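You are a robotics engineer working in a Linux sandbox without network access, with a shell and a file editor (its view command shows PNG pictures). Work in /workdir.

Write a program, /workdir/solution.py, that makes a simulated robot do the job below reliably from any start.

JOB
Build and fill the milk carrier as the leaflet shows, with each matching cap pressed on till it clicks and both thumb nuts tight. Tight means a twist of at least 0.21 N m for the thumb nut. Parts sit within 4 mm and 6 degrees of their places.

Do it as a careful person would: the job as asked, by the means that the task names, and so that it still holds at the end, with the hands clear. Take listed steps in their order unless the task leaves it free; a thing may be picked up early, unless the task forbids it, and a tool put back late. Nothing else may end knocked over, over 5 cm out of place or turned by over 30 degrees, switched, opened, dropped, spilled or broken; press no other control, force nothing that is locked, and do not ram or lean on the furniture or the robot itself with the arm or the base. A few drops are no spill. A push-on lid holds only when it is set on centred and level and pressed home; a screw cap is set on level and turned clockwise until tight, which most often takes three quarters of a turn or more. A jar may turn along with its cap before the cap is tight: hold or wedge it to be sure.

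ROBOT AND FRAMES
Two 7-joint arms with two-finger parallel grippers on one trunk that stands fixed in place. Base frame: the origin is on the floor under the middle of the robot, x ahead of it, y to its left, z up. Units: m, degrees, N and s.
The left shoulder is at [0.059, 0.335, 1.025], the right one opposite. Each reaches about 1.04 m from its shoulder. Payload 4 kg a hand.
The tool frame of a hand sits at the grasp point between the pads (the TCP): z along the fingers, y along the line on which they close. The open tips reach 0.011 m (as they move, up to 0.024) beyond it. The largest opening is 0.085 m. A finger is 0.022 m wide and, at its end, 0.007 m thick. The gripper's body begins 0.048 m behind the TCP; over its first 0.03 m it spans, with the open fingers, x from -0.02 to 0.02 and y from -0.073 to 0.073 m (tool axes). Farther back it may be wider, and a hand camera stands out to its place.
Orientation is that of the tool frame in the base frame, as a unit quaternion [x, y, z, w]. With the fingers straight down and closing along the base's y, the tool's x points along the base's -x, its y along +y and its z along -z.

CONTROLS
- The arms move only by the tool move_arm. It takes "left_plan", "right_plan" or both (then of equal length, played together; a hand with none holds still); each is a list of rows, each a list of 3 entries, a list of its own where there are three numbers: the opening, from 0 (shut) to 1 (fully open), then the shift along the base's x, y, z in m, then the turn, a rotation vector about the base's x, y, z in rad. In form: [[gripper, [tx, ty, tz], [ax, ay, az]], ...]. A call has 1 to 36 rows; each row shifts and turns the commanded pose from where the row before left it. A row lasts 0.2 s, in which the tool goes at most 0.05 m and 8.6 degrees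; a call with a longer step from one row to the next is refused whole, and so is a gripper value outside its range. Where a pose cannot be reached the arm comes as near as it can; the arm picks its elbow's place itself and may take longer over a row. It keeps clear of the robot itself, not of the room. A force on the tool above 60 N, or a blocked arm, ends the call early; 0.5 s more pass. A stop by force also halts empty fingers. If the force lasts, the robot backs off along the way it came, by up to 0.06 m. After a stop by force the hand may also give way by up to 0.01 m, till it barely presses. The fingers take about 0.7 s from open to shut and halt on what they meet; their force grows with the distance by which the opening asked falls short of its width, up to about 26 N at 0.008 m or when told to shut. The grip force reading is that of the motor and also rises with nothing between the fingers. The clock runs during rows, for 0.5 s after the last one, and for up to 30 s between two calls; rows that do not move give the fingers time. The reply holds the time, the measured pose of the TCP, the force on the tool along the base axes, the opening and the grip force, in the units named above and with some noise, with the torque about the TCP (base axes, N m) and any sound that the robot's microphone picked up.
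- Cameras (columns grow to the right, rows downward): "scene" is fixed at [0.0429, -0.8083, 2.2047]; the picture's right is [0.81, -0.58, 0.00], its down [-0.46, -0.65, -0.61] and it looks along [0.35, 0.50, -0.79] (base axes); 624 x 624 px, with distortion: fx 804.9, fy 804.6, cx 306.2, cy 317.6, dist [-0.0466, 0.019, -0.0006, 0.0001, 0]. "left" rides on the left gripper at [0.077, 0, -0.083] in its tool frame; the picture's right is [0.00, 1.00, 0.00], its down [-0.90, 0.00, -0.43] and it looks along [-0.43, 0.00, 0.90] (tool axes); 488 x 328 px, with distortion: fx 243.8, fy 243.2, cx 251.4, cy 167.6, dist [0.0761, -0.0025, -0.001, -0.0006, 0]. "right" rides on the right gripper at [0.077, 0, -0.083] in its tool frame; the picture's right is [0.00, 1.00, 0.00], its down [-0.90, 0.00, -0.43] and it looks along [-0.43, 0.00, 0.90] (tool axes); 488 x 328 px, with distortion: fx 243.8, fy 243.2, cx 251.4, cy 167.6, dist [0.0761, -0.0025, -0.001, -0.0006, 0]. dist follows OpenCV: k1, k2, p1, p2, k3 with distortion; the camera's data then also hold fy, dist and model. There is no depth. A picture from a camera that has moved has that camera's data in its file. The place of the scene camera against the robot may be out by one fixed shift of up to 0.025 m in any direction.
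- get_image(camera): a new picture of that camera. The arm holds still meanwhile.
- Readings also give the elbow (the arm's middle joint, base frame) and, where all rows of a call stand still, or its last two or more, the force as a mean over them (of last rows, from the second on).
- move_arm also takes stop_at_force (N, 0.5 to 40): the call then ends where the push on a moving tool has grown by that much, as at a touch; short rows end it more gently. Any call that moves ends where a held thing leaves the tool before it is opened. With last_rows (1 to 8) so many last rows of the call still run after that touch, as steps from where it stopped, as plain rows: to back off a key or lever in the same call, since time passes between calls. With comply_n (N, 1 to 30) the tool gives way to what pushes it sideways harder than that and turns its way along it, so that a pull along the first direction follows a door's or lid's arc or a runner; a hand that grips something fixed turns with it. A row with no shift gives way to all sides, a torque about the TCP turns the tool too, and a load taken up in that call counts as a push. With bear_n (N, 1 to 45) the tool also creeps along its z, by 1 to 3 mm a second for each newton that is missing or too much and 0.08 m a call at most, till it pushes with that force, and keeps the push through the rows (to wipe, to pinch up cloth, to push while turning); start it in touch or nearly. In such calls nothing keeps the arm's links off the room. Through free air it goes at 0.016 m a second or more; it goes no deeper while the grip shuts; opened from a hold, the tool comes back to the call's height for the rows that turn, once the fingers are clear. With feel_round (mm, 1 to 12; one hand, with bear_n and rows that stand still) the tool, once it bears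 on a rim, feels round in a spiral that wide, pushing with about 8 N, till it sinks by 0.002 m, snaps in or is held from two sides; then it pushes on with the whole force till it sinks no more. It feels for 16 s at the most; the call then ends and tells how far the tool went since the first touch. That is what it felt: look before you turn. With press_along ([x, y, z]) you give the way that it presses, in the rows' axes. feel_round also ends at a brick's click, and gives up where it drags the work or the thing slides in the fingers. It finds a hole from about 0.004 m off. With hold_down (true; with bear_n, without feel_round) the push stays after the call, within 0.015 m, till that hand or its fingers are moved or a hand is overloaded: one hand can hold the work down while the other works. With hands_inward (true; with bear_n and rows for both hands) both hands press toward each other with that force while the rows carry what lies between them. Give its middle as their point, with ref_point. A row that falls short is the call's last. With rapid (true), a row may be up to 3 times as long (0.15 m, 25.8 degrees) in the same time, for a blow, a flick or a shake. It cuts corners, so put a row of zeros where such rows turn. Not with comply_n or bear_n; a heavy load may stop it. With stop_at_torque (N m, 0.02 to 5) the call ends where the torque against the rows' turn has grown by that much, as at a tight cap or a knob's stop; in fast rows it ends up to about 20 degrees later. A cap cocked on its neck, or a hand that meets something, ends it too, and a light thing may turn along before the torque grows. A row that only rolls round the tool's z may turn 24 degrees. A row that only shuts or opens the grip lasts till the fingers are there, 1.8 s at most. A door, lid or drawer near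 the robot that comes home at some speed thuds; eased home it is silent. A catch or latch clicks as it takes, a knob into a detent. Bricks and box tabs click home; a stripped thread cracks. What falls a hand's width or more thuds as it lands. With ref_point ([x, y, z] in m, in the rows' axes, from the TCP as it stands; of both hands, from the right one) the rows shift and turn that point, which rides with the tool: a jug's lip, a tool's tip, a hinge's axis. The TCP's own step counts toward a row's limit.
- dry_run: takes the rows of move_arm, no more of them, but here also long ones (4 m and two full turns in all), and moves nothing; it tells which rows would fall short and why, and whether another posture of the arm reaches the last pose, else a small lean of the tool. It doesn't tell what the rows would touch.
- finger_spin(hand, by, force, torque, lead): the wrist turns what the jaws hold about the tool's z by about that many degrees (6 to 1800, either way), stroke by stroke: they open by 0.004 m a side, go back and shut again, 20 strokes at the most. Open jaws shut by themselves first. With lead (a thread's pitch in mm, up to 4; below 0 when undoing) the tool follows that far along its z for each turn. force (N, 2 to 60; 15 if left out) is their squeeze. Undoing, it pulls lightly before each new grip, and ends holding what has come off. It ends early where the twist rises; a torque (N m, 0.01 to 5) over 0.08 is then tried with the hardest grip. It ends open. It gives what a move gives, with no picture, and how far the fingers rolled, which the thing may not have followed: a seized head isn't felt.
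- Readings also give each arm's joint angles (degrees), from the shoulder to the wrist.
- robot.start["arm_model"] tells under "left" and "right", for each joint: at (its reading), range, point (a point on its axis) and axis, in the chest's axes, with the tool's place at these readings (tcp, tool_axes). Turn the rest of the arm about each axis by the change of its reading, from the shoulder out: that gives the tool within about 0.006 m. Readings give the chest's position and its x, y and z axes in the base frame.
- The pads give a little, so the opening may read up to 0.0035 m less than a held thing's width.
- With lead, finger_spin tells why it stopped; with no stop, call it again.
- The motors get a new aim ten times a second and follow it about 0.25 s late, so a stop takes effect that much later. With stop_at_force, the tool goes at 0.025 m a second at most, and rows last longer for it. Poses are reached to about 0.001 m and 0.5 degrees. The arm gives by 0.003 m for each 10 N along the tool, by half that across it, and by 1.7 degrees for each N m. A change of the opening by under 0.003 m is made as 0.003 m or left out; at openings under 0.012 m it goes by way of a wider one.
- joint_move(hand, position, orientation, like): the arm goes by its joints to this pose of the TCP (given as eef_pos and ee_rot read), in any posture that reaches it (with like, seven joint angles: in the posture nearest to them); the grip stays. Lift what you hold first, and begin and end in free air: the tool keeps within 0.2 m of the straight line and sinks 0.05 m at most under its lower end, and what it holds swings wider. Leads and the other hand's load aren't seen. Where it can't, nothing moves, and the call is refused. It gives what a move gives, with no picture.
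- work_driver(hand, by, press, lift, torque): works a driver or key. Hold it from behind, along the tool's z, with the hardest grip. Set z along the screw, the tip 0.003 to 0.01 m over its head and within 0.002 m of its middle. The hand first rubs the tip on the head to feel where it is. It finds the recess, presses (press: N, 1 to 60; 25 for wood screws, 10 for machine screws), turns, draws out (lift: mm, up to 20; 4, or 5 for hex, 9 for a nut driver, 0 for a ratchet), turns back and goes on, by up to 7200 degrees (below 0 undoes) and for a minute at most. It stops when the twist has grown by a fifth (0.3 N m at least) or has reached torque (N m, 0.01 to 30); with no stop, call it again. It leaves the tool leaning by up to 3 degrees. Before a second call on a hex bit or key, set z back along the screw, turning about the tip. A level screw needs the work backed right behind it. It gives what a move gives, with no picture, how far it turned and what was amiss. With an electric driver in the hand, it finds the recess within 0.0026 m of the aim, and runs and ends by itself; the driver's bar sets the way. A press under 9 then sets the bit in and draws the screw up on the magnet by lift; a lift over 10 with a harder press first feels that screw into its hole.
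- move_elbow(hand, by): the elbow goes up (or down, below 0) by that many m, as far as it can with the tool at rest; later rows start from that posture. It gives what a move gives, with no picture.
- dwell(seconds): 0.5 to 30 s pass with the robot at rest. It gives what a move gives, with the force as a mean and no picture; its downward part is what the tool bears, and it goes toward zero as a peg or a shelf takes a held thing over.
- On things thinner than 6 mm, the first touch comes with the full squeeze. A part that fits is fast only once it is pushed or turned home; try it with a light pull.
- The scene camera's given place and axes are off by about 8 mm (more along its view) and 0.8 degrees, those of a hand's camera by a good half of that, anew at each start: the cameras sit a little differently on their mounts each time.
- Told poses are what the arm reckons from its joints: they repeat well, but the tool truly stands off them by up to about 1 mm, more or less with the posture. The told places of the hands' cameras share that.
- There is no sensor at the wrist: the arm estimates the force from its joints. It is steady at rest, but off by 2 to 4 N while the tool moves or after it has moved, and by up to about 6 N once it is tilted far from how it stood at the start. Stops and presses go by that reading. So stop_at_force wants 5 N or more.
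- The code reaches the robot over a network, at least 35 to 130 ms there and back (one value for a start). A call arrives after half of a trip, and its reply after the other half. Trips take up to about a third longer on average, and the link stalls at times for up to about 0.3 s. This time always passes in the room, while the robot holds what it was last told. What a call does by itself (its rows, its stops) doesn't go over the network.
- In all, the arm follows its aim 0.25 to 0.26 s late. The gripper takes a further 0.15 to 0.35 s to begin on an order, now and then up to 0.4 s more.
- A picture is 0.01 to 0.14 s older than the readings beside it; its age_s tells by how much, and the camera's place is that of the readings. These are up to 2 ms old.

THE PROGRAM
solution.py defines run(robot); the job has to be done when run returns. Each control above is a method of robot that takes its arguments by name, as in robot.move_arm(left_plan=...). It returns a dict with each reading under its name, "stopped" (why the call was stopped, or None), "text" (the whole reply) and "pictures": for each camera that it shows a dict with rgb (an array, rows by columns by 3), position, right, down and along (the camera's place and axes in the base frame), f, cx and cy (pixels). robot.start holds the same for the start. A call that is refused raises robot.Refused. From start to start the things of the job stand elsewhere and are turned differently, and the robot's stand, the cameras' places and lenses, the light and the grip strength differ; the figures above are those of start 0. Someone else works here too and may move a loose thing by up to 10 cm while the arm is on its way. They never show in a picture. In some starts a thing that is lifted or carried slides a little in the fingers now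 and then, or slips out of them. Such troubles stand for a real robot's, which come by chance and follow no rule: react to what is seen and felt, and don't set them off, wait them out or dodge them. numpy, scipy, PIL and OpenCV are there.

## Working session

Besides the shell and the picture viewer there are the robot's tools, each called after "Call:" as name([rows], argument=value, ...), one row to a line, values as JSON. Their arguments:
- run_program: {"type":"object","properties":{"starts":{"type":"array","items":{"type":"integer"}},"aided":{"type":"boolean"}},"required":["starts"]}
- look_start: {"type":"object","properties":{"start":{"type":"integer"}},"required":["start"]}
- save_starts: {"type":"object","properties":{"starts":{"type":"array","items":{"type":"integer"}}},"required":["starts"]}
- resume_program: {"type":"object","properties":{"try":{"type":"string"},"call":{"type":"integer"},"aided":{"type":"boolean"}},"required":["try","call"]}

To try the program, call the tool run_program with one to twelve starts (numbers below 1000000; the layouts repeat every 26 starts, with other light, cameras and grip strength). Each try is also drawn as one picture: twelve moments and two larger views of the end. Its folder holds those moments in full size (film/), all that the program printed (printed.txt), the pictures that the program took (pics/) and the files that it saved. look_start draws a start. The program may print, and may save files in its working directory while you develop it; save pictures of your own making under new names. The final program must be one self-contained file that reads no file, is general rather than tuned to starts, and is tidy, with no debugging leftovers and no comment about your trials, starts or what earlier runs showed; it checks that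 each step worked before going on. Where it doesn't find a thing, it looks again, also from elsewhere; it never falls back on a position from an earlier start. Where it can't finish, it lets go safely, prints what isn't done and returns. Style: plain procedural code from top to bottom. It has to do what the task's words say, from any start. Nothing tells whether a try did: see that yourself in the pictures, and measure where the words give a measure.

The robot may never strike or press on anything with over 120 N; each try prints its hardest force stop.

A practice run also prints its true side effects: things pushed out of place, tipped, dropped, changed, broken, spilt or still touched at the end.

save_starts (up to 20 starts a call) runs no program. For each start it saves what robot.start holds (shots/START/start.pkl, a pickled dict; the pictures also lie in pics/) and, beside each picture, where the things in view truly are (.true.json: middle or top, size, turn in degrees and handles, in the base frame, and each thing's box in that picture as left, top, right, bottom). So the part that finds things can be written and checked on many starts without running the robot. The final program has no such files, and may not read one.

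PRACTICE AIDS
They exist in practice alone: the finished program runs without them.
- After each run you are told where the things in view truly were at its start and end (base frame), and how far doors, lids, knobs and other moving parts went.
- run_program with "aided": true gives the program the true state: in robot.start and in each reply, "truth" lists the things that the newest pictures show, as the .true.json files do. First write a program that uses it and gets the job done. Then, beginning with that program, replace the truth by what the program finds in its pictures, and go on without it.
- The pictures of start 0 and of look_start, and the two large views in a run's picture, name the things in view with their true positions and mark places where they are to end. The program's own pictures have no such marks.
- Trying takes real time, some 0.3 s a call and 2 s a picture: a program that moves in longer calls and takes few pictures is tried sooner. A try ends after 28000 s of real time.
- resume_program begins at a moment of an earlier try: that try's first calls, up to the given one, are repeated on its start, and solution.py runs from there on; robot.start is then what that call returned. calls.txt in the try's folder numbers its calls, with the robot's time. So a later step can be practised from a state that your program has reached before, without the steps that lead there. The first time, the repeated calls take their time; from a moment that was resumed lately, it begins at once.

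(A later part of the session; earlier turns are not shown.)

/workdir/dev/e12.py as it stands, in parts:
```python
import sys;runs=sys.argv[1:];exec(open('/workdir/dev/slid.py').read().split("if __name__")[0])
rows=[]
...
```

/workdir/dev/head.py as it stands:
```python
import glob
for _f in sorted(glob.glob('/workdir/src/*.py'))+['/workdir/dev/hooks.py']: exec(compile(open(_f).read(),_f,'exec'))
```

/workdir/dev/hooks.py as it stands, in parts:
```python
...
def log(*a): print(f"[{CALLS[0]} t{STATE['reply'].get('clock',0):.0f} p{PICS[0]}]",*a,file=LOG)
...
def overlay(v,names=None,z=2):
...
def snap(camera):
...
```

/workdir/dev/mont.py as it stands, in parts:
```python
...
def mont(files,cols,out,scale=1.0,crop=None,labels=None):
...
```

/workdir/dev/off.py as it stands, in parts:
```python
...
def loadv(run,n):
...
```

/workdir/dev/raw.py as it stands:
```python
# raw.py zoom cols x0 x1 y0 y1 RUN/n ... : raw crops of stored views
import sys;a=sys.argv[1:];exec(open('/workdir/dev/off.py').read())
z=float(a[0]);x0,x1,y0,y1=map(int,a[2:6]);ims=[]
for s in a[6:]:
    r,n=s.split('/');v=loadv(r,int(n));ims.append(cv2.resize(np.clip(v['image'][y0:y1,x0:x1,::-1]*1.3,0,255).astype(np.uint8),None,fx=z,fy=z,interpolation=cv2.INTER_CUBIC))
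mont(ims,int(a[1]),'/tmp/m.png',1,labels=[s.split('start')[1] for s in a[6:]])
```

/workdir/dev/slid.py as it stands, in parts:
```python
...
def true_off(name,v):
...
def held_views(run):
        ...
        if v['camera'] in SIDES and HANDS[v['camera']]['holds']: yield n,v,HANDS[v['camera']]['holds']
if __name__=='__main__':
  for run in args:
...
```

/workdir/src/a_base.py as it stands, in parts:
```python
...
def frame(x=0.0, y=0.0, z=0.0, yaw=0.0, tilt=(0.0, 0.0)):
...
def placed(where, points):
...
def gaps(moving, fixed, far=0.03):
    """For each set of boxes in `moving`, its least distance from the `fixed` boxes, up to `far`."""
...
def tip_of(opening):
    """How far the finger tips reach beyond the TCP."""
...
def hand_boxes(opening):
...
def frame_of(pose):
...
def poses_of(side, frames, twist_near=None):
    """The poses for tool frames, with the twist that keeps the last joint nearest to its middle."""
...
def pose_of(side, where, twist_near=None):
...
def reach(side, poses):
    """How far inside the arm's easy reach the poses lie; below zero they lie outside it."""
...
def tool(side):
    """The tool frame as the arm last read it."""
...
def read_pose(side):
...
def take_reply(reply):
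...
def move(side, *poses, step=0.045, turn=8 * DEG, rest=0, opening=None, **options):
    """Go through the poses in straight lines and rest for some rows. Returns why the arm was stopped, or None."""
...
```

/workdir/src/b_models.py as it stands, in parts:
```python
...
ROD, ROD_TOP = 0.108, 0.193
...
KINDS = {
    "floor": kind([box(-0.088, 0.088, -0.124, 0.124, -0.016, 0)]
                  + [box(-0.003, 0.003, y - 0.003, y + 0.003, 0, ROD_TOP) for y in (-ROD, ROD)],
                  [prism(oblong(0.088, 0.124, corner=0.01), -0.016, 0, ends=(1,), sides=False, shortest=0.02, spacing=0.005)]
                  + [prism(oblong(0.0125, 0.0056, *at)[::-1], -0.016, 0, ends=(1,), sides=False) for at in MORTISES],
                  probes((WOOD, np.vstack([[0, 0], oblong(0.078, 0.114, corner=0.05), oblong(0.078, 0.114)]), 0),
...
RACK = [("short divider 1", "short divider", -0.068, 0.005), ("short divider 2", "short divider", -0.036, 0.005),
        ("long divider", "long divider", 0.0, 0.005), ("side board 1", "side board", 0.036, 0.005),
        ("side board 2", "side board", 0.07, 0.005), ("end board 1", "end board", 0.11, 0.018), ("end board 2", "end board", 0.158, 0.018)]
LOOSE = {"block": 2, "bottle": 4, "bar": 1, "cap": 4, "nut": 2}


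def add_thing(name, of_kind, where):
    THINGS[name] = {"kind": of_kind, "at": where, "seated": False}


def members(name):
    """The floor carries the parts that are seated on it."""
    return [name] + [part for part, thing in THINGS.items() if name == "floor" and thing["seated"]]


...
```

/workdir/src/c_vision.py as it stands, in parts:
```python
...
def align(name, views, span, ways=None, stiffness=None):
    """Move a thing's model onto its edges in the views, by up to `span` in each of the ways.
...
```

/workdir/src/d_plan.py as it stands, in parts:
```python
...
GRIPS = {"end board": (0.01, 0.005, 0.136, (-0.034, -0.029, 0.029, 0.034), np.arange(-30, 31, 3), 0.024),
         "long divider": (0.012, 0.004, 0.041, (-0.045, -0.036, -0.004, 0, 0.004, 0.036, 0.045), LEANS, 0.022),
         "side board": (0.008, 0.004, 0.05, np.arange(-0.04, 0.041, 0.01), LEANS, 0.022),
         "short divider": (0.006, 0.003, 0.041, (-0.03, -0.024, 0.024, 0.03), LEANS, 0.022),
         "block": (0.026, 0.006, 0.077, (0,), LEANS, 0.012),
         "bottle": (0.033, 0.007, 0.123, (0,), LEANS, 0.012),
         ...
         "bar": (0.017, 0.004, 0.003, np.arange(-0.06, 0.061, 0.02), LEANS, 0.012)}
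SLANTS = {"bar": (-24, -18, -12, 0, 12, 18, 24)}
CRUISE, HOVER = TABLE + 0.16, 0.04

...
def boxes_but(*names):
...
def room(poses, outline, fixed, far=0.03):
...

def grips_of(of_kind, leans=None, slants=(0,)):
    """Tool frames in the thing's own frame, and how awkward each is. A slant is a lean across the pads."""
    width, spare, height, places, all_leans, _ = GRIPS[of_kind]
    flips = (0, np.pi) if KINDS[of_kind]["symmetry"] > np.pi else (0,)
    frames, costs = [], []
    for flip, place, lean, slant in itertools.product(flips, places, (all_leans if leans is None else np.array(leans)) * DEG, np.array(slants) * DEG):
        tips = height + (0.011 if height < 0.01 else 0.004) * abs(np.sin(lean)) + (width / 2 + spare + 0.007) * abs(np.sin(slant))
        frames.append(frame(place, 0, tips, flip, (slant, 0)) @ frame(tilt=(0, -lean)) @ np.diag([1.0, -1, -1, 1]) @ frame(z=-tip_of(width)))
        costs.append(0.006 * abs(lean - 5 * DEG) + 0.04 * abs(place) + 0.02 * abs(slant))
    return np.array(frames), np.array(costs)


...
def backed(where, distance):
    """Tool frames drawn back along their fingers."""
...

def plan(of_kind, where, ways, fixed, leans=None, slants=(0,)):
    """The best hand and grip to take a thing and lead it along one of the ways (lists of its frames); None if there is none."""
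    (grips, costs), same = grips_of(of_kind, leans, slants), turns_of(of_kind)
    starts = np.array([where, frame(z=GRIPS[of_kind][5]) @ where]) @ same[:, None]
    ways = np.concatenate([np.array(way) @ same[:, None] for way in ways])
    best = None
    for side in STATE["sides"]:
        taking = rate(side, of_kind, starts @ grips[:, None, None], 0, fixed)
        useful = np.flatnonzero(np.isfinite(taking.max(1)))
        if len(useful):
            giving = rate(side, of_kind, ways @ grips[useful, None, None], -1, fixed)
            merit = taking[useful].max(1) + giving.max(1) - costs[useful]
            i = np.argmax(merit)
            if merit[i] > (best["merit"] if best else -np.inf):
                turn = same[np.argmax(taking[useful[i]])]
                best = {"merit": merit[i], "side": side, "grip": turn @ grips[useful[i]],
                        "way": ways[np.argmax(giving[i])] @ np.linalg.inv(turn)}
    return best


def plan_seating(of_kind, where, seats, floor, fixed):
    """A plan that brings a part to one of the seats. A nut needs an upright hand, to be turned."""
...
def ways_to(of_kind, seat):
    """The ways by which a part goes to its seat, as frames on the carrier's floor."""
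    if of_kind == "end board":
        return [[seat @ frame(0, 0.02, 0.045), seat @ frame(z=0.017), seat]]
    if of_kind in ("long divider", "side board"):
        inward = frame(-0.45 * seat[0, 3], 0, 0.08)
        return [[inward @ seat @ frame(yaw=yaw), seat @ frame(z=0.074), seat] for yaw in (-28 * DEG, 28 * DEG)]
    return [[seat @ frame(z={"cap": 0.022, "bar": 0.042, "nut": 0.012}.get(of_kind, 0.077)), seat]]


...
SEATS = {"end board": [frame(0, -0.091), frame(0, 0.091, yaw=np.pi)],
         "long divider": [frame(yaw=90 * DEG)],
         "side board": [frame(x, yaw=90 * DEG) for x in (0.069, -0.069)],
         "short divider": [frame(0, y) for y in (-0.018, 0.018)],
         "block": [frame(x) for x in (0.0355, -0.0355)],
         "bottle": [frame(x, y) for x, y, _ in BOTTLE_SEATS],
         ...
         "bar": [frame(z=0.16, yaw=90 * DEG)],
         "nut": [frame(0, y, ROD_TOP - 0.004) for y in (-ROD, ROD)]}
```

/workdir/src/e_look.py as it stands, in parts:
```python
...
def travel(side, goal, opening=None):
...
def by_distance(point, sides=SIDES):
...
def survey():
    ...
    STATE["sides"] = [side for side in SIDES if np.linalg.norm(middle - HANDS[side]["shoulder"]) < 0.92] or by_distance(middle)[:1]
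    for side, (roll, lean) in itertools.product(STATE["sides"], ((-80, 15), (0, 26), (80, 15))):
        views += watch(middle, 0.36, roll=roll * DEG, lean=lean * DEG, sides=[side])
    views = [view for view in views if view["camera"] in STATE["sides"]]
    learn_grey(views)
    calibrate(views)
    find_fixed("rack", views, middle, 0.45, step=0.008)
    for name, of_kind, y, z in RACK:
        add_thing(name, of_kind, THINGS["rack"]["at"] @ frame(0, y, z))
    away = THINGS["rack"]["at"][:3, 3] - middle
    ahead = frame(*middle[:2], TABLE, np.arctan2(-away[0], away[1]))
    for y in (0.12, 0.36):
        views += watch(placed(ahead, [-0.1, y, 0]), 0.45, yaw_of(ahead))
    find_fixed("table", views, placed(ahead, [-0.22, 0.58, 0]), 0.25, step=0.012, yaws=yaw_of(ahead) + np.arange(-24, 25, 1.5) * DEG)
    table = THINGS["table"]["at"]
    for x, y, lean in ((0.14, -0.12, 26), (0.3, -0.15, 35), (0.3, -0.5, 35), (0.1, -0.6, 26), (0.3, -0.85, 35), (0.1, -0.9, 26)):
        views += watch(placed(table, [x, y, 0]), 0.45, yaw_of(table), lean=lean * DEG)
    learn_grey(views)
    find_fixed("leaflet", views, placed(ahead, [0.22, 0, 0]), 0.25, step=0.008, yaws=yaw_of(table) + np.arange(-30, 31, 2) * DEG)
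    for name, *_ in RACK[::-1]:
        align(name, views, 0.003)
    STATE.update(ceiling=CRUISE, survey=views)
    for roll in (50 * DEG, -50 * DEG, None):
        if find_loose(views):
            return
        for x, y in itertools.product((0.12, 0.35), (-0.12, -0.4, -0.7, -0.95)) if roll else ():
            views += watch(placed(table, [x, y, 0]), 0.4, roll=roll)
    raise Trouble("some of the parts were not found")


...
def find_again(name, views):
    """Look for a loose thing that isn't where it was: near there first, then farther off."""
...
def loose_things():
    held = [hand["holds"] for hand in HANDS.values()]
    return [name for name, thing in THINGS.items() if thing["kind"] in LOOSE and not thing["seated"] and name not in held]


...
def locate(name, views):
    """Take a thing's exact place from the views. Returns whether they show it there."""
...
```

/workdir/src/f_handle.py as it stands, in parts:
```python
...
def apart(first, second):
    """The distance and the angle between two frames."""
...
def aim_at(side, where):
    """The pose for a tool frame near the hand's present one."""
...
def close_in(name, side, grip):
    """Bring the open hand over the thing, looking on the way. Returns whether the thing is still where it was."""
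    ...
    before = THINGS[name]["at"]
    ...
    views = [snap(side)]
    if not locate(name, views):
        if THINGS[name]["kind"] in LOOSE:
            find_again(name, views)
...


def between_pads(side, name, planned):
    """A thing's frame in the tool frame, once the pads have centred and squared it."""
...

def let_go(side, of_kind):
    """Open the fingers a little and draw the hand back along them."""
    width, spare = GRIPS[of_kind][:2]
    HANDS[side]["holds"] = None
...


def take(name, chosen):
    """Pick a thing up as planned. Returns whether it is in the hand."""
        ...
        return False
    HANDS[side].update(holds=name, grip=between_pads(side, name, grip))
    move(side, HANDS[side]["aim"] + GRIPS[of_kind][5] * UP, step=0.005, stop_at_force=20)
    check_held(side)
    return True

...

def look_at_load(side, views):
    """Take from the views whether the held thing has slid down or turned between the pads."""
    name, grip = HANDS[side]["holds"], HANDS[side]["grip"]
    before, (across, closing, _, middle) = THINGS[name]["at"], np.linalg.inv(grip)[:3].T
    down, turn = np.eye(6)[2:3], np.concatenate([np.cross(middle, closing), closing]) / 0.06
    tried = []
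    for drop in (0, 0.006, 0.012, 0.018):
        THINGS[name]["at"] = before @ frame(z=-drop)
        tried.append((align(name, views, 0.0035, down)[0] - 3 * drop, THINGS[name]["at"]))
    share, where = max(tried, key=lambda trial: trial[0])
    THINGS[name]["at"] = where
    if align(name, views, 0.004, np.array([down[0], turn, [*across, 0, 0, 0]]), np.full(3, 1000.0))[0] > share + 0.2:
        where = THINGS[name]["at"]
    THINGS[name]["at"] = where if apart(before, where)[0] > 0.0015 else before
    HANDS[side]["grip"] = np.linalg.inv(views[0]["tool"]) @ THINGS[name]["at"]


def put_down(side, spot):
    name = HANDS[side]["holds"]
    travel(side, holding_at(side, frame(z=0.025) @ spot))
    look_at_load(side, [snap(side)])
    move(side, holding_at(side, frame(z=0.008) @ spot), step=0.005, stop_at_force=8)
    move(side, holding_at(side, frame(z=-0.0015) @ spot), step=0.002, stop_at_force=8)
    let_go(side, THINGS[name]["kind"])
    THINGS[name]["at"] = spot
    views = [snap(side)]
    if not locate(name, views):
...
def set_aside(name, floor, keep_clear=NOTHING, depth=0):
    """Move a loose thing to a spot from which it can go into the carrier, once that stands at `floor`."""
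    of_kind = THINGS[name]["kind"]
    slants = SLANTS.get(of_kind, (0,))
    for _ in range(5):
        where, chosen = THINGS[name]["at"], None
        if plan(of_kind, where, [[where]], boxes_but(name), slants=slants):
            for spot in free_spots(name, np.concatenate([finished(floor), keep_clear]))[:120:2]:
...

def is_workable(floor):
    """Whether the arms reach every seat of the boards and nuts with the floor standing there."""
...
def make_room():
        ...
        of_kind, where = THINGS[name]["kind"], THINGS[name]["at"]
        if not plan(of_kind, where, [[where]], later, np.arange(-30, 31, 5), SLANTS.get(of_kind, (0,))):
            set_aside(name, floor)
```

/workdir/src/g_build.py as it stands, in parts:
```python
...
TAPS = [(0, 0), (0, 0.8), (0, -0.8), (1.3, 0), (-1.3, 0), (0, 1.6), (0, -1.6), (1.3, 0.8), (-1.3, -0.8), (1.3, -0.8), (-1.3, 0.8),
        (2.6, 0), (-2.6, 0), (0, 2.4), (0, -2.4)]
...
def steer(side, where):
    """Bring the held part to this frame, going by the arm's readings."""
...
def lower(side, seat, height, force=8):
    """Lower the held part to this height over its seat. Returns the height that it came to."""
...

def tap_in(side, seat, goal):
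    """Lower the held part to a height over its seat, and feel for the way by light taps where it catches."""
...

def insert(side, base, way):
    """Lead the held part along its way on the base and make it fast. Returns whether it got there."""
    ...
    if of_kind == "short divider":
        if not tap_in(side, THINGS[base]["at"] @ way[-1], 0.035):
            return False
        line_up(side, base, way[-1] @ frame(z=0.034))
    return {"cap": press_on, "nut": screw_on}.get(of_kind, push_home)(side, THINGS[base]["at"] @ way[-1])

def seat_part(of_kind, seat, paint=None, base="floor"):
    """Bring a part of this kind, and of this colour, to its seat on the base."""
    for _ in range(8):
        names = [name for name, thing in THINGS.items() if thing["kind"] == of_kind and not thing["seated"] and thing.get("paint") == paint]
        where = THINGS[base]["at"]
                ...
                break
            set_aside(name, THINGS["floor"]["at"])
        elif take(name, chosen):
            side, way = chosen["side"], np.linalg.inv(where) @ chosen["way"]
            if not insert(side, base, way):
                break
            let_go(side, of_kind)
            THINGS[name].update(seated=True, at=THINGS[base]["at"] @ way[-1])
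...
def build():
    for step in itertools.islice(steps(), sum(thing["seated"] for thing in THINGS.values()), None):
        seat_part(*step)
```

View /tmp/m.png

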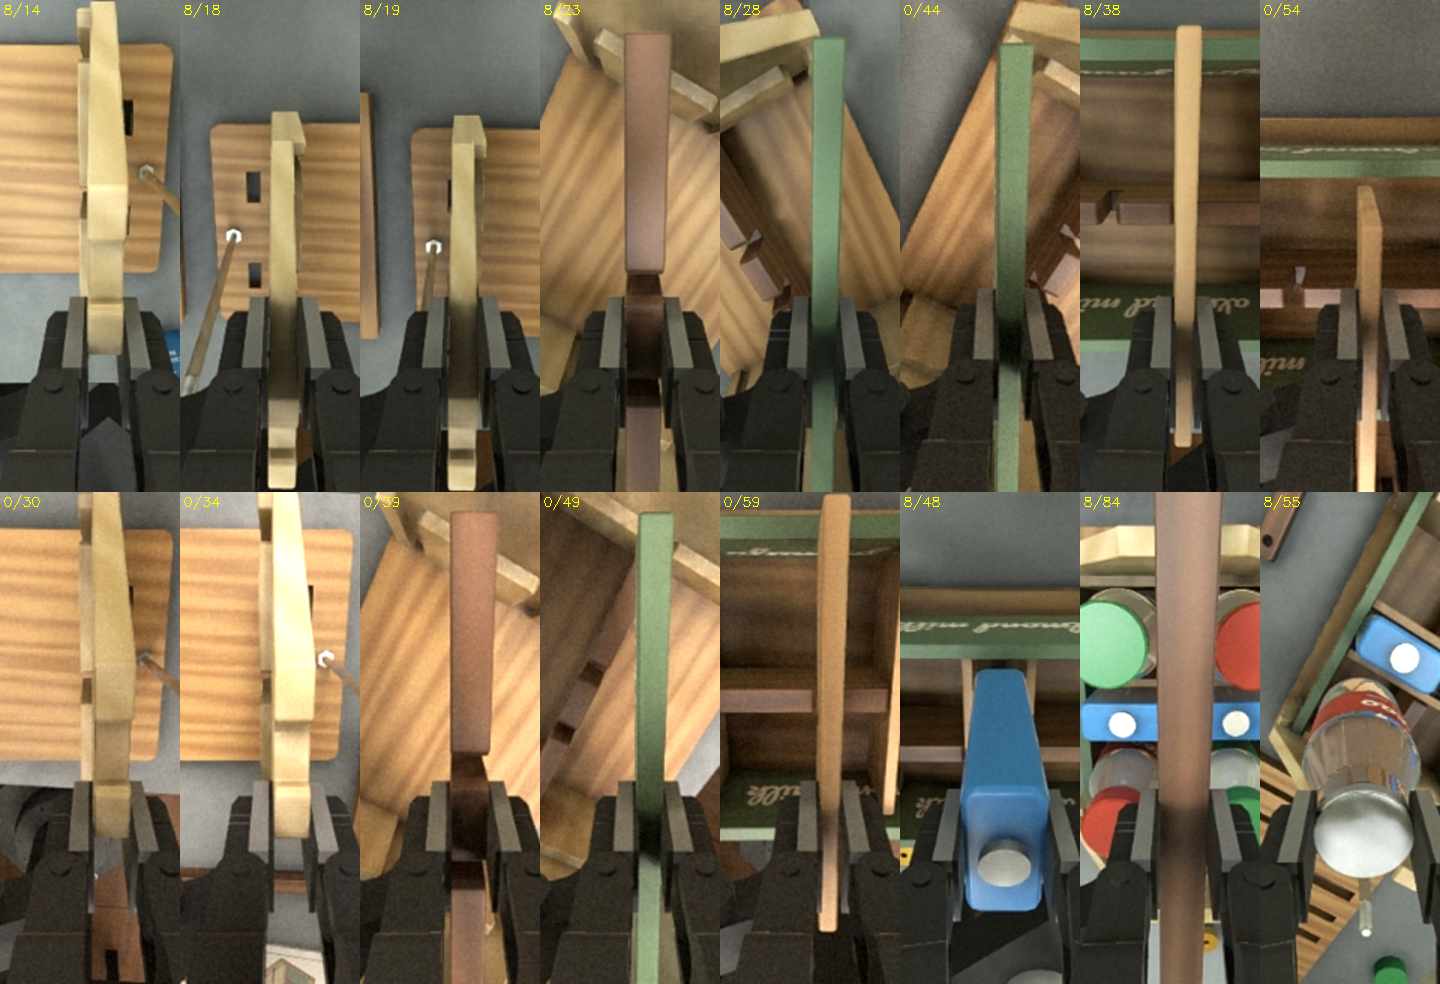

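```bash
cd /workdir && cat > dev/e13.py <<'E'
import sys;runs=sys.argv[1:];exec(open('/workdir/dev/slid.py').read().split("if __name__")[0])
for run in runs:
    last=None;todo=[]
    for n,v,name in held_views(run):
        if last!=(name,n-1): todo.append((n-1,name))
        last=(name,n)
    out=[]
    for n,name in todo:
        v=loadv(run,n);o0=true_off(name,v);locate(name,[v]);o=true_off(name,v)
        if o: out.append(f"{n}:{name[:5]} {r3(o0[0],0)}>{r3(o[0][:2])}".replace(', ',',').replace('.0',''))
    print(run,'; '.join(out))
E
OMP_NUM_THREADS=1 python dev/e13.py 020_start0 020_start8;  python dev/raw.py 2 4 160 340 100 328 020_start0/17 020_start0/18 020_start0/84 020_start0/92
```

```text
020_start0 21:nut 2 [-0,-0,0]>[-0.3,-0.7]; 29:end b [-1,-0,0]>[-1.1,-0.4]; 33:end b [-0,-0,0]>[-0.3,-0.3]; 38:long  [-1,-0,0]>[-0.2,0.8]; 43:side  [-2,-0,0]>[-4.6,-0]; 48:side  [-2,-1,0]>[-0.4,-0.1]; 53:short [-1,-0,0]>[-1.9,0.6]; 58:short [-1,-0,0]>[0.4,0]; 63:block [1,-1,0]>[-0.5,-0.5]; 67:block [0,-1,0]>[-0.2,-0.7]; 70:bottl [-0,-1,0]>[-0.7,-0.4]; 73:bottl [-1,-1,0]>[-0.8,-0.3]; 76:bottl [0,-1,0]>[-0.6,-0.1]; 79:bottl [-0,-1,0]>[-0.9,-0.6]
020_start8 13:end b [1,0,0]>[0.5,-0]; 17:end b [-0,-0,0]>[-0.7,0.3]; 22:long  [-0,0,0]>[0.2,0.3]; 27:side  [1,0,0]>[0.4,0.3]; 32:side  [0,0,0]>[0.7,0.2]; 37:short [-0,-0,0]>[-0.2,-0.6]; 42:short [-0,0,0]>[-0.7,0.1]; 47:block [1,-1,0]>[0.7,-0]; 51:block [0,0,0]>[0.1,0.4]; 54:bottl [0,-1,0]>[0.3,-0.2]; 57:bottl [-0,-0,0]>[0,0.4]; 60:bottl [-0,-1,0]>[-0.3,-0.4]; 63:bottl [-0,-0,0]>[-0.5,0.4]; 83:bar 1 [-0,-0,0]>[0,-0.5]; 94:nut 2 [-0,0,0]>[-0.4,0.3]; 98:nut 2 [-0,-0,0]>[-0.5,-0.3]
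```

View /tmp/m.png

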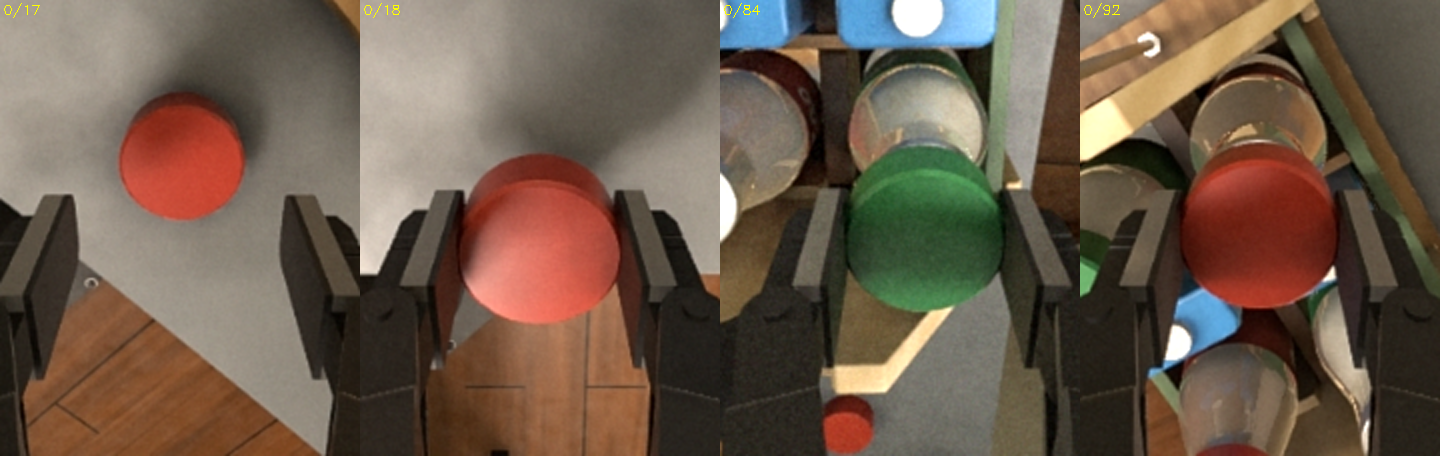

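```bash
cd /workdir && cat > dev/e14.py <<'E'
exec(open('/workdir/dev/off.py').read())
ims=[]
for run,n,name in (('020_start0',43,'side board 1'),('020_start0',53,'short divider 2'),('020_start8',27,'side board 1')):
    v=loadv(run,n);locate(name,[v])
    raw=cv2.resize(np.clip(v['image'][:,:,::-1]*1.3,0,255).astype(np.uint8),None,fx=2.5,fy=2.5,interpolation=cv2.INTER_CUBIC)
    ims+=[raw[:,510:750],overlay(v,[name],2.5)[:,510:750]]
mont(ims,6,'/tmp/m.png',1)
E
OMP_NUM_THREADS=1 python dev/e14.py
```

```text
(no output)
```

View /tmp/m.png

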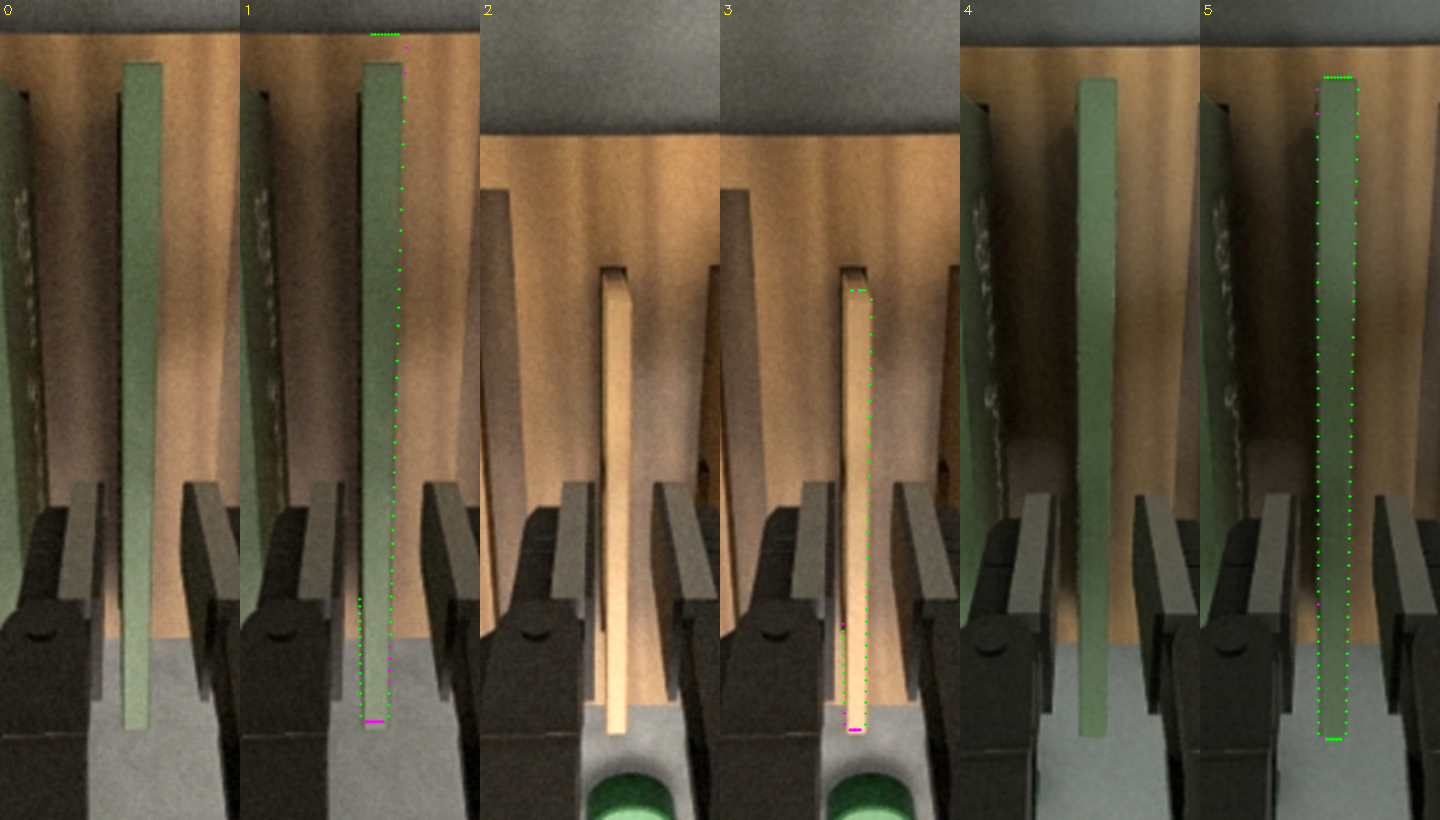

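```bash
cd /workdir
python - <<'E'
import re
def sub(f,a,b,n=1):
    s=open(f).read();assert s.count(a)>=1,(f,a);open(f,'w').write(s.replace(a,b) if n==0 else s.replace(a,b,n))
b,c,d,e,f,g=['src/'+x for x in ('b_models.py','c_vision.py','d_plan.py','e_look.py','f_handle.py','g_build.py')]
sub(b,'''def add_thing(name, of_kind, where):
    THINGS[name] = {"kind": of_kind, "at": where, "seated": False}


def members(name):
    """The floor carries the parts that are seated on it."""
    return [name] + [part for part, thing in THINGS.items() if name == "floor" and thing["seated"]]
''','''def add_thing(name, of_kind, where, on=None):
    THINGS[name] = {"kind": of_kind, "at": where, "on": on}


def members(name):
    """A thing and the parts that it carries, as the rack and the floor do."""
    return [name] + [part for part, thing in THINGS.items() if thing["on"] == name]
''')
sub(e,'''        add_thing(name, of_kind, THINGS["rack"]["at"] @ frame(0, y, z))''','''        add_thing(name, of_kind, THINGS["rack"]["at"] @ frame(0, y, z), "rack")''')
sub(e,'''    for name, *_ in RACK[::-1]:
        align(name, views, 0.003)
''','''    align("rack", views, 0.003)
''')
sub(e,'''and not thing["seated"] and name not in held]''','''and not thing["on"] and name not in held]''')
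sub(f,'''    if not locate(name, views):
        if THINGS[name]["kind"] in LOOSE:''','''    if not locate(THINGS[name]["on"] or name, views):
        if THINGS[name]["kind"] in LOOSE:''')
sub(f,'''    HANDS[side].update(holds=name, grip=between_pads(side, name, grip))
''','''    HANDS[side].update(holds=name, grip=between_pads(side, name, grip))
    THINGS[name]["on"] = None
''')
# no slanted grips
sub(d,'''SLANTS = {"bar": (-24, -18, -12, 0, 12, 18, 24)}
''','')
sub(d,'''def grips_of(of_kind, leans=None, slants=(0,)):
    """Tool frames in the thing's own frame, and how awkward each is. A slant is a lean across the pads."""
    width, spare, height, places, all_leans, _ = GRIPS[of_kind]''','''def grips_of(of_kind, leans=None):
    """Tool frames in the thing's own frame, and how awkward each is."""
    width, _, height, places, all_leans, _ = GRIPS[of_kind]''')
sub(d,'''    for flip, place, lean, slant in itertools.product(flips, places, (all_leans if leans is None else np.array(leans)) * DEG, np.array(slants) * DEG):
        tips = height + (0.011 if height < 0.01 else 0.004) * abs(np.sin(lean)) + (width / 2 + spare + 0.007) * abs(np.sin(slant))
        frames.append(frame(place, 0, tips, flip, (slant, 0)) @ frame(tilt=(0, -lean)) @ np.diag([1.0, -1, -1, 1]) @ frame(z=-tip_of(width)))
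        costs.append(0.006 * abs(lean - 5 * DEG) + 0.04 * abs(place) + 0.02 * abs(slant))
''','''    for flip, place, lean in itertools.product(flips, places, (all_leans if leans is None else np.array(leans)) * DEG):
        tips = height + (0.011 if height < 0.01 else 0.004) * abs(np.sin(lean))
        frames.append(tips_at(frame(place, 0, tips, flip), lean, width))
        costs.append(0.006 * abs(lean - 5 * DEG) + 0.04 * abs(place))
''')
sub(d,'''def grips_of(of_kind, leans=None):''','''def tips_at(where, lean, opening):
    """The tool frame with the finger tips at this frame's origin, pointing down and leaning toward its x."""
    return where @ frame(tilt=(0, -lean)) @ np.diag([1.0, -1, -1, 1]) @ frame(z=-tip_of(opening))


def grips_of(of_kind, leans=None):''')
sub(d,'def plan(of_kind, where, ways, fixed, leans=None, slants=(0,)):','def plan(of_kind, where, ways, fixed, leans=None):')
sub(d,'grips_of(of_kind, leans, slants)','grips_of(of_kind, leans)')
sub(f,'''    slants = SLANTS.get(of_kind, (0,))
''','')
sub(f,', slants=slants','',0)
sub(f,'''        if not plan(of_kind, where, [[where]], later, np.arange(-30, 31, 5), SLANTS.get(of_kind, (0,))):
            set_aside(name, floor)
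''','''        if of_kind == "bar":
            draw_in(name, later)
        elif not plan(of_kind, where, [[where]], later, np.arange(-30, 31, 5)):
            set_aside(name, floor)
''')
sub(f,'''def is_workable(floor):''','''def rake_path(side, where, distance, fixed):
    """Tool frames that bring the open fingers down behind the bar and draw it along its y, and the room that they have."""
    best, most = None, 0.0015
    for place, first, last in itertools.product((0, -0.03, 0.03), np.arange(10, 46, 5) * DEG, np.arange(0, 41, 10) * DEG):
        stops = []
        for drawn, lean in zip(np.linspace(-0.006, distance, 6), np.linspace(first, last, 6)):
            behind = 0.0085 + 0.011 * np.tan(lean) + 0.011 * np.cos(lean)
            stops.append(tips_at(where @ frame(place, drawn - behind, 0.004 + 0.011 * np.sin(lean), -90 * DEG), lean, RAKE))
        clear = where @ frame(y=-0.004) @ np.linalg.inv(where) @ stops[-1]
        path = poses_of(side, np.array([backed(stops[0], HOVER), *stops, clear, backed(clear, HOVER)]))
        inside = reach(side, path).min()
        if inside > 0.002:
            merit = min(room(path, hand_boxes(RAKE), fixed, 0.004).min(), inside) - 0.001 * first - 0.01 * abs(place)
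            if merit > most:
                best, most = path, merit
    return best


def draw_in(name, later):
    """Where the bar lies too far off to be taken, draw it nearer with the open fingers."""
    floor = THINGS["floor"]["at"]
    for _ in range(4):
        where, fixed, options = THINGS[name]["at"], boxes_but(name), []
        if where[:2, 1] @ where[:2, 3] > 0:
            where = THINGS[name]["at"] = where @ frame(yaw=np.pi)
        for distance in np.arange(0, 0.2, 0.015):
            spot = where @ frame(y=distance)
            if distance and gaps((spot @ KINDS["bar"]["boxes"])[None], np.concatenate([later[2:], boxes_but(name, "table")]))[0] < 0.012:
                break
            chosen = plan_seating("bar", spot, SEATS["bar"], floor, later) or plan("bar", spot, [[spot]], fixed)
            options.append(((chosen["merit"] if chosen else -1) - 0.02 * distance, distance))
        merit, distance = max(options)
        if options[0][0] > min(merit - 0.003, 0.01) > -0.5:
            return
        paths = [(side, rake_path(side, where, distance or options[-1][1], fixed)) for side in by_distance(where[:3, 3], STATE["sides"])]
        side, path = next((each for each in paths if each[1] is not None), (None, None))
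        if side is None:
            return
        travel(side, path[0], RAKE)
        views = [snap(side)]
        if locate(name, views) and apart(where, THINGS[name]["at"])[0] < 0.004:
            move(side, *path[1:-1], step=0.005, turn=3 * DEG, stop_at_force=10)
            move(side, aim_at(side, backed(frame_of(HANDS[side]["aim"]), HOVER)), step=0.01, rest=1)
            THINGS[name]["at"] = where @ frame(y=distance or options[-1][1])
            views = [snap(side)]
        if not locate(name, views):
            find_again(name, views)


def is_workable(floor):''')
sub(d,'CRUISE, HOVER = TABLE + 0.16, 0.04','CRUISE, HOVER, RAKE = TABLE + 0.16, 0.04, 0.07')
sub(d,'''inward = frame(-0.45 * seat[0, 3], 0, 0.08)
        return [[inward @ seat @ frame(yaw=yaw), seat @ frame(z=0.074), seat] for yaw in (-28 * DEG, 28 * DEG)]
    return [[seat @ frame(z={"cap": 0.022, "bar": 0.042, "nut": 0.012}.get(of_kind, 0.077)), seat]]''','''inward = frame(-0.45 * seat[0, 3], 0, 0.088)
        return [[inward @ seat @ frame(yaw=yaw), seat @ frame(z=0.082), seat] for yaw in (-28 * DEG, 28 * DEG)]
    return [[seat @ frame(z={"cap": 0.026, "bar": 0.048, "nut": 0.024}.get(of_kind, 0.085)), seat]]''')
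sub(d,'''"nut": [frame(0, y, ROD_TOP - 0.004) for y in (-ROD, ROD)]}''','''"nut": [frame(0, y, 0.1815) for y in (-ROD, ROD)]}''')
s=open(g).read()
a=s.index('def tap_in(');z=s.index('def insert(')
s=s[:a]+'''def tap_in(side, seat, goal, slack):
    """Lower the held part to a height over its seat, and feel for the way by light taps where it catches."""
    caught, tap = lower(side, seat, goal - 0.001), 0
    while caught > goal + slack:
        if tap == len(TAPS):
            return False
        move(side, HANDS[side]["aim"] + 0.003 * UP, step=0.003)
        steer(side, seat @ frame(*np.array(TAPS[tap]) / 1000, caught + 0.002))
        height = lower(side, seat, goal - 0.001, 8 if tap else 14)
        caught, tap = (height, 0) if height < caught - 0.0025 else (caught, tap + 1)
    return True


def push_home(side, seat):
    if not tap_in(side, seat, 0.0, 0.006 if THINGS[HANDS[side]["holds"]]["kind"] in ("end board", "nut") else 0.012):
        return False
    lower(side, seat, -0.012, 10)
    return True


def clicked():
    return "snap" in str(STATE["reply"].get("heard"))


def press_on(side, seat):
    """Set the held cap on its bottle and press it. Returns whether it clicked."""
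    lower(side, seat, -0.004)
    if not clicked():
        lower(side, seat, -0.02, 35)
    return clicked()


def spin(side, name, degrees, torque):
    """Turn the nut between the fingers. Returns whether the twist rose to the torque."""
    HANDS[side].update(holds=None, opening=0.042)
    reply = take_reply(STATE["robot"].finger_spin(hand=side, by=degrees, force=15, torque=torque, lead=1.0))
    HANDS[side]["aim"] = read_pose(side)
    height = (np.linalg.inv(THINGS["floor"]["at"]) @ THINGS[name]["at"])[2, 3]
    THINGS[name]["at"] = frame(z=-min(reply["fingers rolled"] / 360000, height - 0.176)) @ THINGS[name]["at"]
    return "torque asked" in str(reply["stopped"])


def tighten(name):
    """Run a started nut down and make it tight."""
    where = THINGS[name]["at"]
    chosen = plan("nut", where, [[where]], boxes_but(name, "floor"), (0,))
    side = chosen["side"]
    travel(side, pose_of(side, backed(where @ chosen["grip"], HOVER)), 0.042)
    locate("floor", [snap(side)])
    move(side, aim_at(side, THINGS[name]["at"] @ chosen["grip"] @ frame(z=-0.001)), step=0.005, rest=1, stop_at_force=8)
    tight = any(spin(side, name, 1080, 0.3) for _ in range(3))
    let_go(side, "nut")
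    snap(side)
    return tight


'''+s[z:]
s=s.replace('''way[-1], 0.035):''','''way[-1], 0.04, 0.01):''').replace('frame(z=0.034))','frame(z=0.039))')
s=s.replace('''{"cap": press_on, "nut": screw_on}.get(of_kind, push_home)(side''','''(press_on if of_kind == "cap" else push_home)(side''')
s=s.replace('''and not thing["seated"] and''','''and thing["on"] != "floor" and''')
s=s.replace('''            let_go(side, of_kind)
            THINGS[name].update(seated=True, at=THINGS[base]["at"] @ way[-1])
''','''            THINGS[name].update(on="floor", at=THINGS[base]["at"] @ way[-1])
            if of_kind == "nut":
                spin(side, name, 1440, 0.08)
            let_go(side, of_kind)
''')
s=s.replace('''            set_aside(name, THINGS["floor"]["at"])
        elif take(name, chosen):
            side, way = chosen["side"], np.linalg.inv(where) @ chosen["way"]
            if not insert(side, base, way):
                break
''','''            if of_kind == "bar" and not plan(of_kind, THINGS[name]["at"], [[THINGS[name]["at"]]], boxes_but(name)):
                draw_in(name, boxes_but(name))
            else:
                set_aside(name, THINGS["floor"]["at"])
        elif take(name, chosen):
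            side, way = chosen["side"], np.linalg.inv(where) @ chosen["way"]
            if not insert(side, base, way):
                break
''')
s=s.replace('''sum(thing["seated"] for thing in THINGS.values()), None):
        seat_part(*step)
''','''len(members("floor")) - 1, None):
        seat_part(*step)
    first, second = sorted((name for name in THINGS if name.startswith("nut")), key=lambda name: -apart(tool("left"), THINGS[name]["at"])[0])
    for name in (second, first, second):
        log("TIGHT", name, tighten(name))
''')
open(g,'w').write(s)
E
grep -n "seated\"\|SLANTS\|slants" src/*.py dev/hooks.py
```

```text
src/g_build.py:143:    raise Trouble(f"the {of_kind} could not be seated")
```

```bash
cd /workdir && python - <<'E'
f='src/f_handle.py';s=open(f).read()
a=s.index('def look_at_load');z=s.index('def put_down')
s=s[:a]+'''def look_at_load(side, views):
    """Take from the views whether the held thing has slid or turned between the pads.

    Of the flat boards and the bar the camera sees only the top, which doesn't tell; they right themselves as they go in.
    """
    name, grip = HANDS[side]["holds"], HANDS[side]["grip"]
    if THINGS[name]["kind"] in PLAIN:
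        return
    before, (across, closing, along, middle) = THINGS[name]["at"], np.linalg.inv(grip)[:3].T
    lever = max(0.02, 0.5 * np.linalg.norm(middle))
    ways = np.array([[*along, 0, 0, 0], np.concatenate([np.cross(middle + 0.012 * along, closing), closing]) / lever, [*across, 0, 0, 0]])
    ways[2] *= 0.4
    tried = []
    for slide, turn in itertools.product((0, -0.006, 0.006, 0.012), np.arange(-0.2, 0.21, 0.005 / lever) * lever):
        pivot = frame(z=0.012 + slide) @ frame(tilt=(0, turn / lever)) @ frame(z=-0.012)
        THINGS[name]["at"] = views[0]["tool"] @ pivot @ grip
        share = align(name, views, 0.003, ways, np.array([200.0, 200, 600]))[0]
        step = np.linalg.inv(views[0]["tool"]) @ THINGS[name]["at"] @ np.linalg.inv(grip)
        size = np.abs([placed(step, [0, 0, 0.012])[2] - 0.012, step[0, 2] * lever])
        tried.append((share - 0.07 * np.minimum(size / 0.003, 1).sum() - 3 * size.sum(), size.max(), THINGS[name]["at"]))
    _, size, where = max(tried, key=lambda trial: trial[0])
    THINGS[name]["at"] = where if size > 0.002 else before
    HANDS[side]["grip"] = np.linalg.inv(views[0]["tool"]) @ THINGS[name]["at"]


'''+s[z:]
open(f,'w').write(s)
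f='src/b_models.py';s=open(f).read()
s=s.replace('''LOOSE = {''','''PLAIN = ("long divider", "side board", "short divider", "bar")
LOOSE = {''');open(f,'w').write(s)
E
cat >> dev/off.py <<'E'
def fix_old():
    for t in THINGS.values(): t.setdefault('on','floor' if t.get('seated') else None)
_lv=loadv
def loadv(run,n): v=_lv(run,n);fix_old();return v
_ck=ck
def ck(run,n): _ck(run,n);fix_old()
E
cat > dev/e15.py <<'E'
import sys;runs=sys.argv[2:];kinds=sys.argv[1].split(',');exec(open('/workdir/dev/slid.py').read().split("if __name__")[0])
rows=[];rng=np.random.default_rng(0);t0=time.time();cnt=0
for run in runs:
    last=None
    for n,v,name in held_views(run):
        s=v['camera'];k=THINGS[name]['kind']
        if last!=(name,n-1): g0=HANDS[s]['grip'].copy()
        last=(name,n)
        if k in PLAIN or (kinds!=['all'] and k[:3] not in kinds): continue
        res=[]
        for sl,p in ((0,0),(rng.uniform(4,8)*rng.choice([-1,1]),0),(0,rng.uniform(4,9)*rng.choice([-1,1])),(rng.uniform(-6,6),rng.uniform(-7,7))):
            HANDS[s]['grip']=np.linalg.inv(frame(z=0.012+sl/1000)@frame(tilt=(0,p*DEG))@frame(z=-0.012))@g0
            THINGS[name]['at']=v['tool']@HANDS[s]['grip'];look_at_load(s,[v]);cnt+=1
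            d=np.linalg.inv(g0)@HANDS[s]['grip'];e=g0[:3,:3]@d[:3,3]*1000;pp=(HANDS[s]['grip']@np.linalg.inv(g0))[0,2]/DEG
            res.append(f"({e[0]:.1f},{e[2]:.1f},{pp:.1f})" if max(abs(e).max(),abs(pp))>0.05 else 'ok')
        rows.append((k,f"{run[-2:]}/{n} "+' '.join(res)))
for k,t in sorted(rows,key=lambda r:r[0]): print(k[:5],t)
print((time.time()-t0)/cnt)
E
OMP_NUM_THREADS=1 python dev/e15.py all 020_start0 020_start8 020_start15
```

```text
block t0/64 ok (0.4,-0.1,0.3) (0.4,-0.2,0.2) (0.4,-0.2,0.2)
block t0/68 ok (0.2,-0.1,0.1) (0.2,-0.1,0.1) (0.2,-0.2,0.1)
block t8/48 (-19.0,-1.9,-12.2) (0.5,-0.1,0.3) (6.0,-0.5,3.8) (-15.7,-2.5,-10.9)
block t8/52 ok (-0.0,-0.2,-0.1) (-0.0,-0.1,-0.1) (-5.2,7.3,-3.2)
bottl t0/71 ok (0.6,-0.6,0.3) (0.5,-0.3,0.4) (0.5,-0.5,0.3)
bottl t0/74 ok (0.6,-0.1,0.3) (0.6,-0.0,0.3) (0.6,0.3,0.4)
bottl t0/77 ok (0.3,-0.5,0.3) (0.3,-0.1,0.4) (0.4,-0.5,0.3)
bottl t0/80 ok (0.5,-0.6,0.2) (0.5,-0.6,0.2) (0.4,-0.5,0.2)
bottl t8/55 ok (0.8,-0.3,0.2) (0.8,-0.3,0.2) (0.8,0.3,0.4)
bottl t8/58 ok (0.1,-0.5,-0.1) (0.2,-0.8,-0.2) (0.1,-0.7,-0.2)
bottl t8/61 ok (1.0,-0.5,0.4) (0.9,-0.1,0.6) (0.9,-0.7,0.3)
bottl t8/64 ok (0.2,-0.6,-0.0) (0.2,-0.5,0.0) (0.2,-0.6,0.0)
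bottl 15/16 ok (2.0,1.3,1.1) (11.2,6.5,5.5) (-2.1,-2.1,-1.1)
cap t0/18 (-0.0,-5.4,0.2) (-0.0,-6.5,-0.0) (-0.0,-5.4,0.2) (-0.2,-5.2,0.1)
cap t0/84 ok (-0.1,-1.0,-0.7) (1.1,0.0,4.4) (0.7,-0.9,2.8)
cap t0/88 ok (-0.3,-1.0,-1.0) (-0.0,-1.3,-0.8) (-0.2,-1.0,-0.8)
cap t0/92 ok (0.4,-1.6,-1.2) (-1.7,-0.2,-6.2) (0.5,-1.7,-1.1)
cap t0/96 ok (-0.2,-1.1,-1.2) (0.1,-1.3,-0.9) (0.0,-1.2,-1.0)
cap t8/68 ok (1.1,-2.4,4.1) (0.3,-1.7,-0.8) (0.8,-0.7,3.0)
cap t8/72 ok (0.4,-1.3,-0.7) (0.2,-1.1,-0.9) (0.4,-1.3,-0.7)
cap t8/76 ok (-0.1,-1.3,-1.1) (-0.1,-1.3,-1.2) (-0.1,-1.4,-1.0)
cap t8/80 ok (0.3,-1.3,-0.6) (0.6,-1.6,-0.3) (0.5,-1.4,-0.4)
end b t0/30 ok (-0.2,0.1,0.1) (-0.1,0.1,0.1) (-0.2,0.0,0.1)
end b t0/31 ok (-1.9,-0.0,-0.5) (-0.3,-0.2,-0.0) (-0.1,0.2,0.1)
end b t0/34 ok (-0.0,4.1,0.0) (-4.8,-0.3,-1.7) (-2.2,1.9,-1.0)
end b t0/35 ok (0.0,5.5,0.0) (-1.8,1.1,-0.5) (-2.0,1.2,-0.6)
end b t8/14 ok (-1.1,0.0,-0.4) (0.9,-0.1,0.2) (0.9,-0.1,0.2)
end b t8/15 ok (0.9,0.1,0.2) (-1.1,0.1,-0.4) (-1.1,0.0,-0.4)
end b t8/18 (16.4,5.4,6.4) (17.3,6.5,7.2) (16.4,5.2,6.4) (1.7,-3.7,0.7)
end b t8/19 (11.5,4.4,4.5) (10.9,4.0,4.1) (11.9,4.7,4.7) (-11.1,-8.3,-4.5)
end b 15/19 (1.3,3.1,0.6) (1.3,3.2,0.6) (-1.1,0.4,-0.5) (1.3,3.2,0.6)
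end b 15/20 ok (1.2,3.0,0.6) (0.2,0.4,-0.0) (-1.5,0.5,-0.6)
nut t0/22 ok (1.0,-1.0,1.0) (-2.1,-0.2,-7.6) (-1.6,-0.7,-6.1)
nut t8/88 ok (-0.3,0.2,-0.2) (1.1,-0.1,4.4) (0.7,-1.9,3.2)
nut t8/89 ok (-0.2,0.5,1.4) (0.3,0.1,1.6) (-0.8,1.0,0.4)
nut t8/90 ok (0.2,1.6,0.9) (1.7,-0.1,6.4) (0.0,1.7,0.8)
nut t8/91 ok (-0.1,2.1,0.3) (1.2,0.9,1.5) (0.2,1.9,0.6)
nut t8/95 (-0.1,4.4,-1.4) (-1.0,5.3,-1.8) (-0.5,4.8,-1.5) (-1.9,3.8,-5.3)
nut t8/99 ok (-1.0,0.2,-1.6) (-0.6,-0.1,-1.1) (-0.3,-0.3,0.2)
nut t8/100 (-0.9,-8.6,-2.8) (-0.0,-7.4,0.0) (3.9,10.4,15.4) (-0.6,-9.3,-2.3)
0.6082874804735183
```

```bash
cd /workdir && cat > dev/ov.py <<'E'
# ov.py zoom x0 x1 y0 y1 RUN/n ... : raw and overlay (held thing, first grip) crops
import sys;a=sys.argv[1:];exec(open('/workdir/dev/off.py').read())
z=float(a[0]);x0,x1,y0,y1=[int(int(q)*z) for q in a[1:5]];ims=[]
for s in a[5:]:
    r,n,*nm=s.split('/');v=loadv(r,int(n));name=nm[0].replace('_',' ') if nm else HANDS[v['camera']]['holds']
    ims.append(overlay(v,[name],z)[y0:y1,x0:x1])
mont(ims,len(ims),'/tmp/m.png',1,labels=[s.split('start')[1] for s in a[5:]])
E
python dev/ov.py 3.5 205 295 0 290 020_start8/48 020_start0/64 020_start15/19 020_start0/34
```

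```text
(no output)
```

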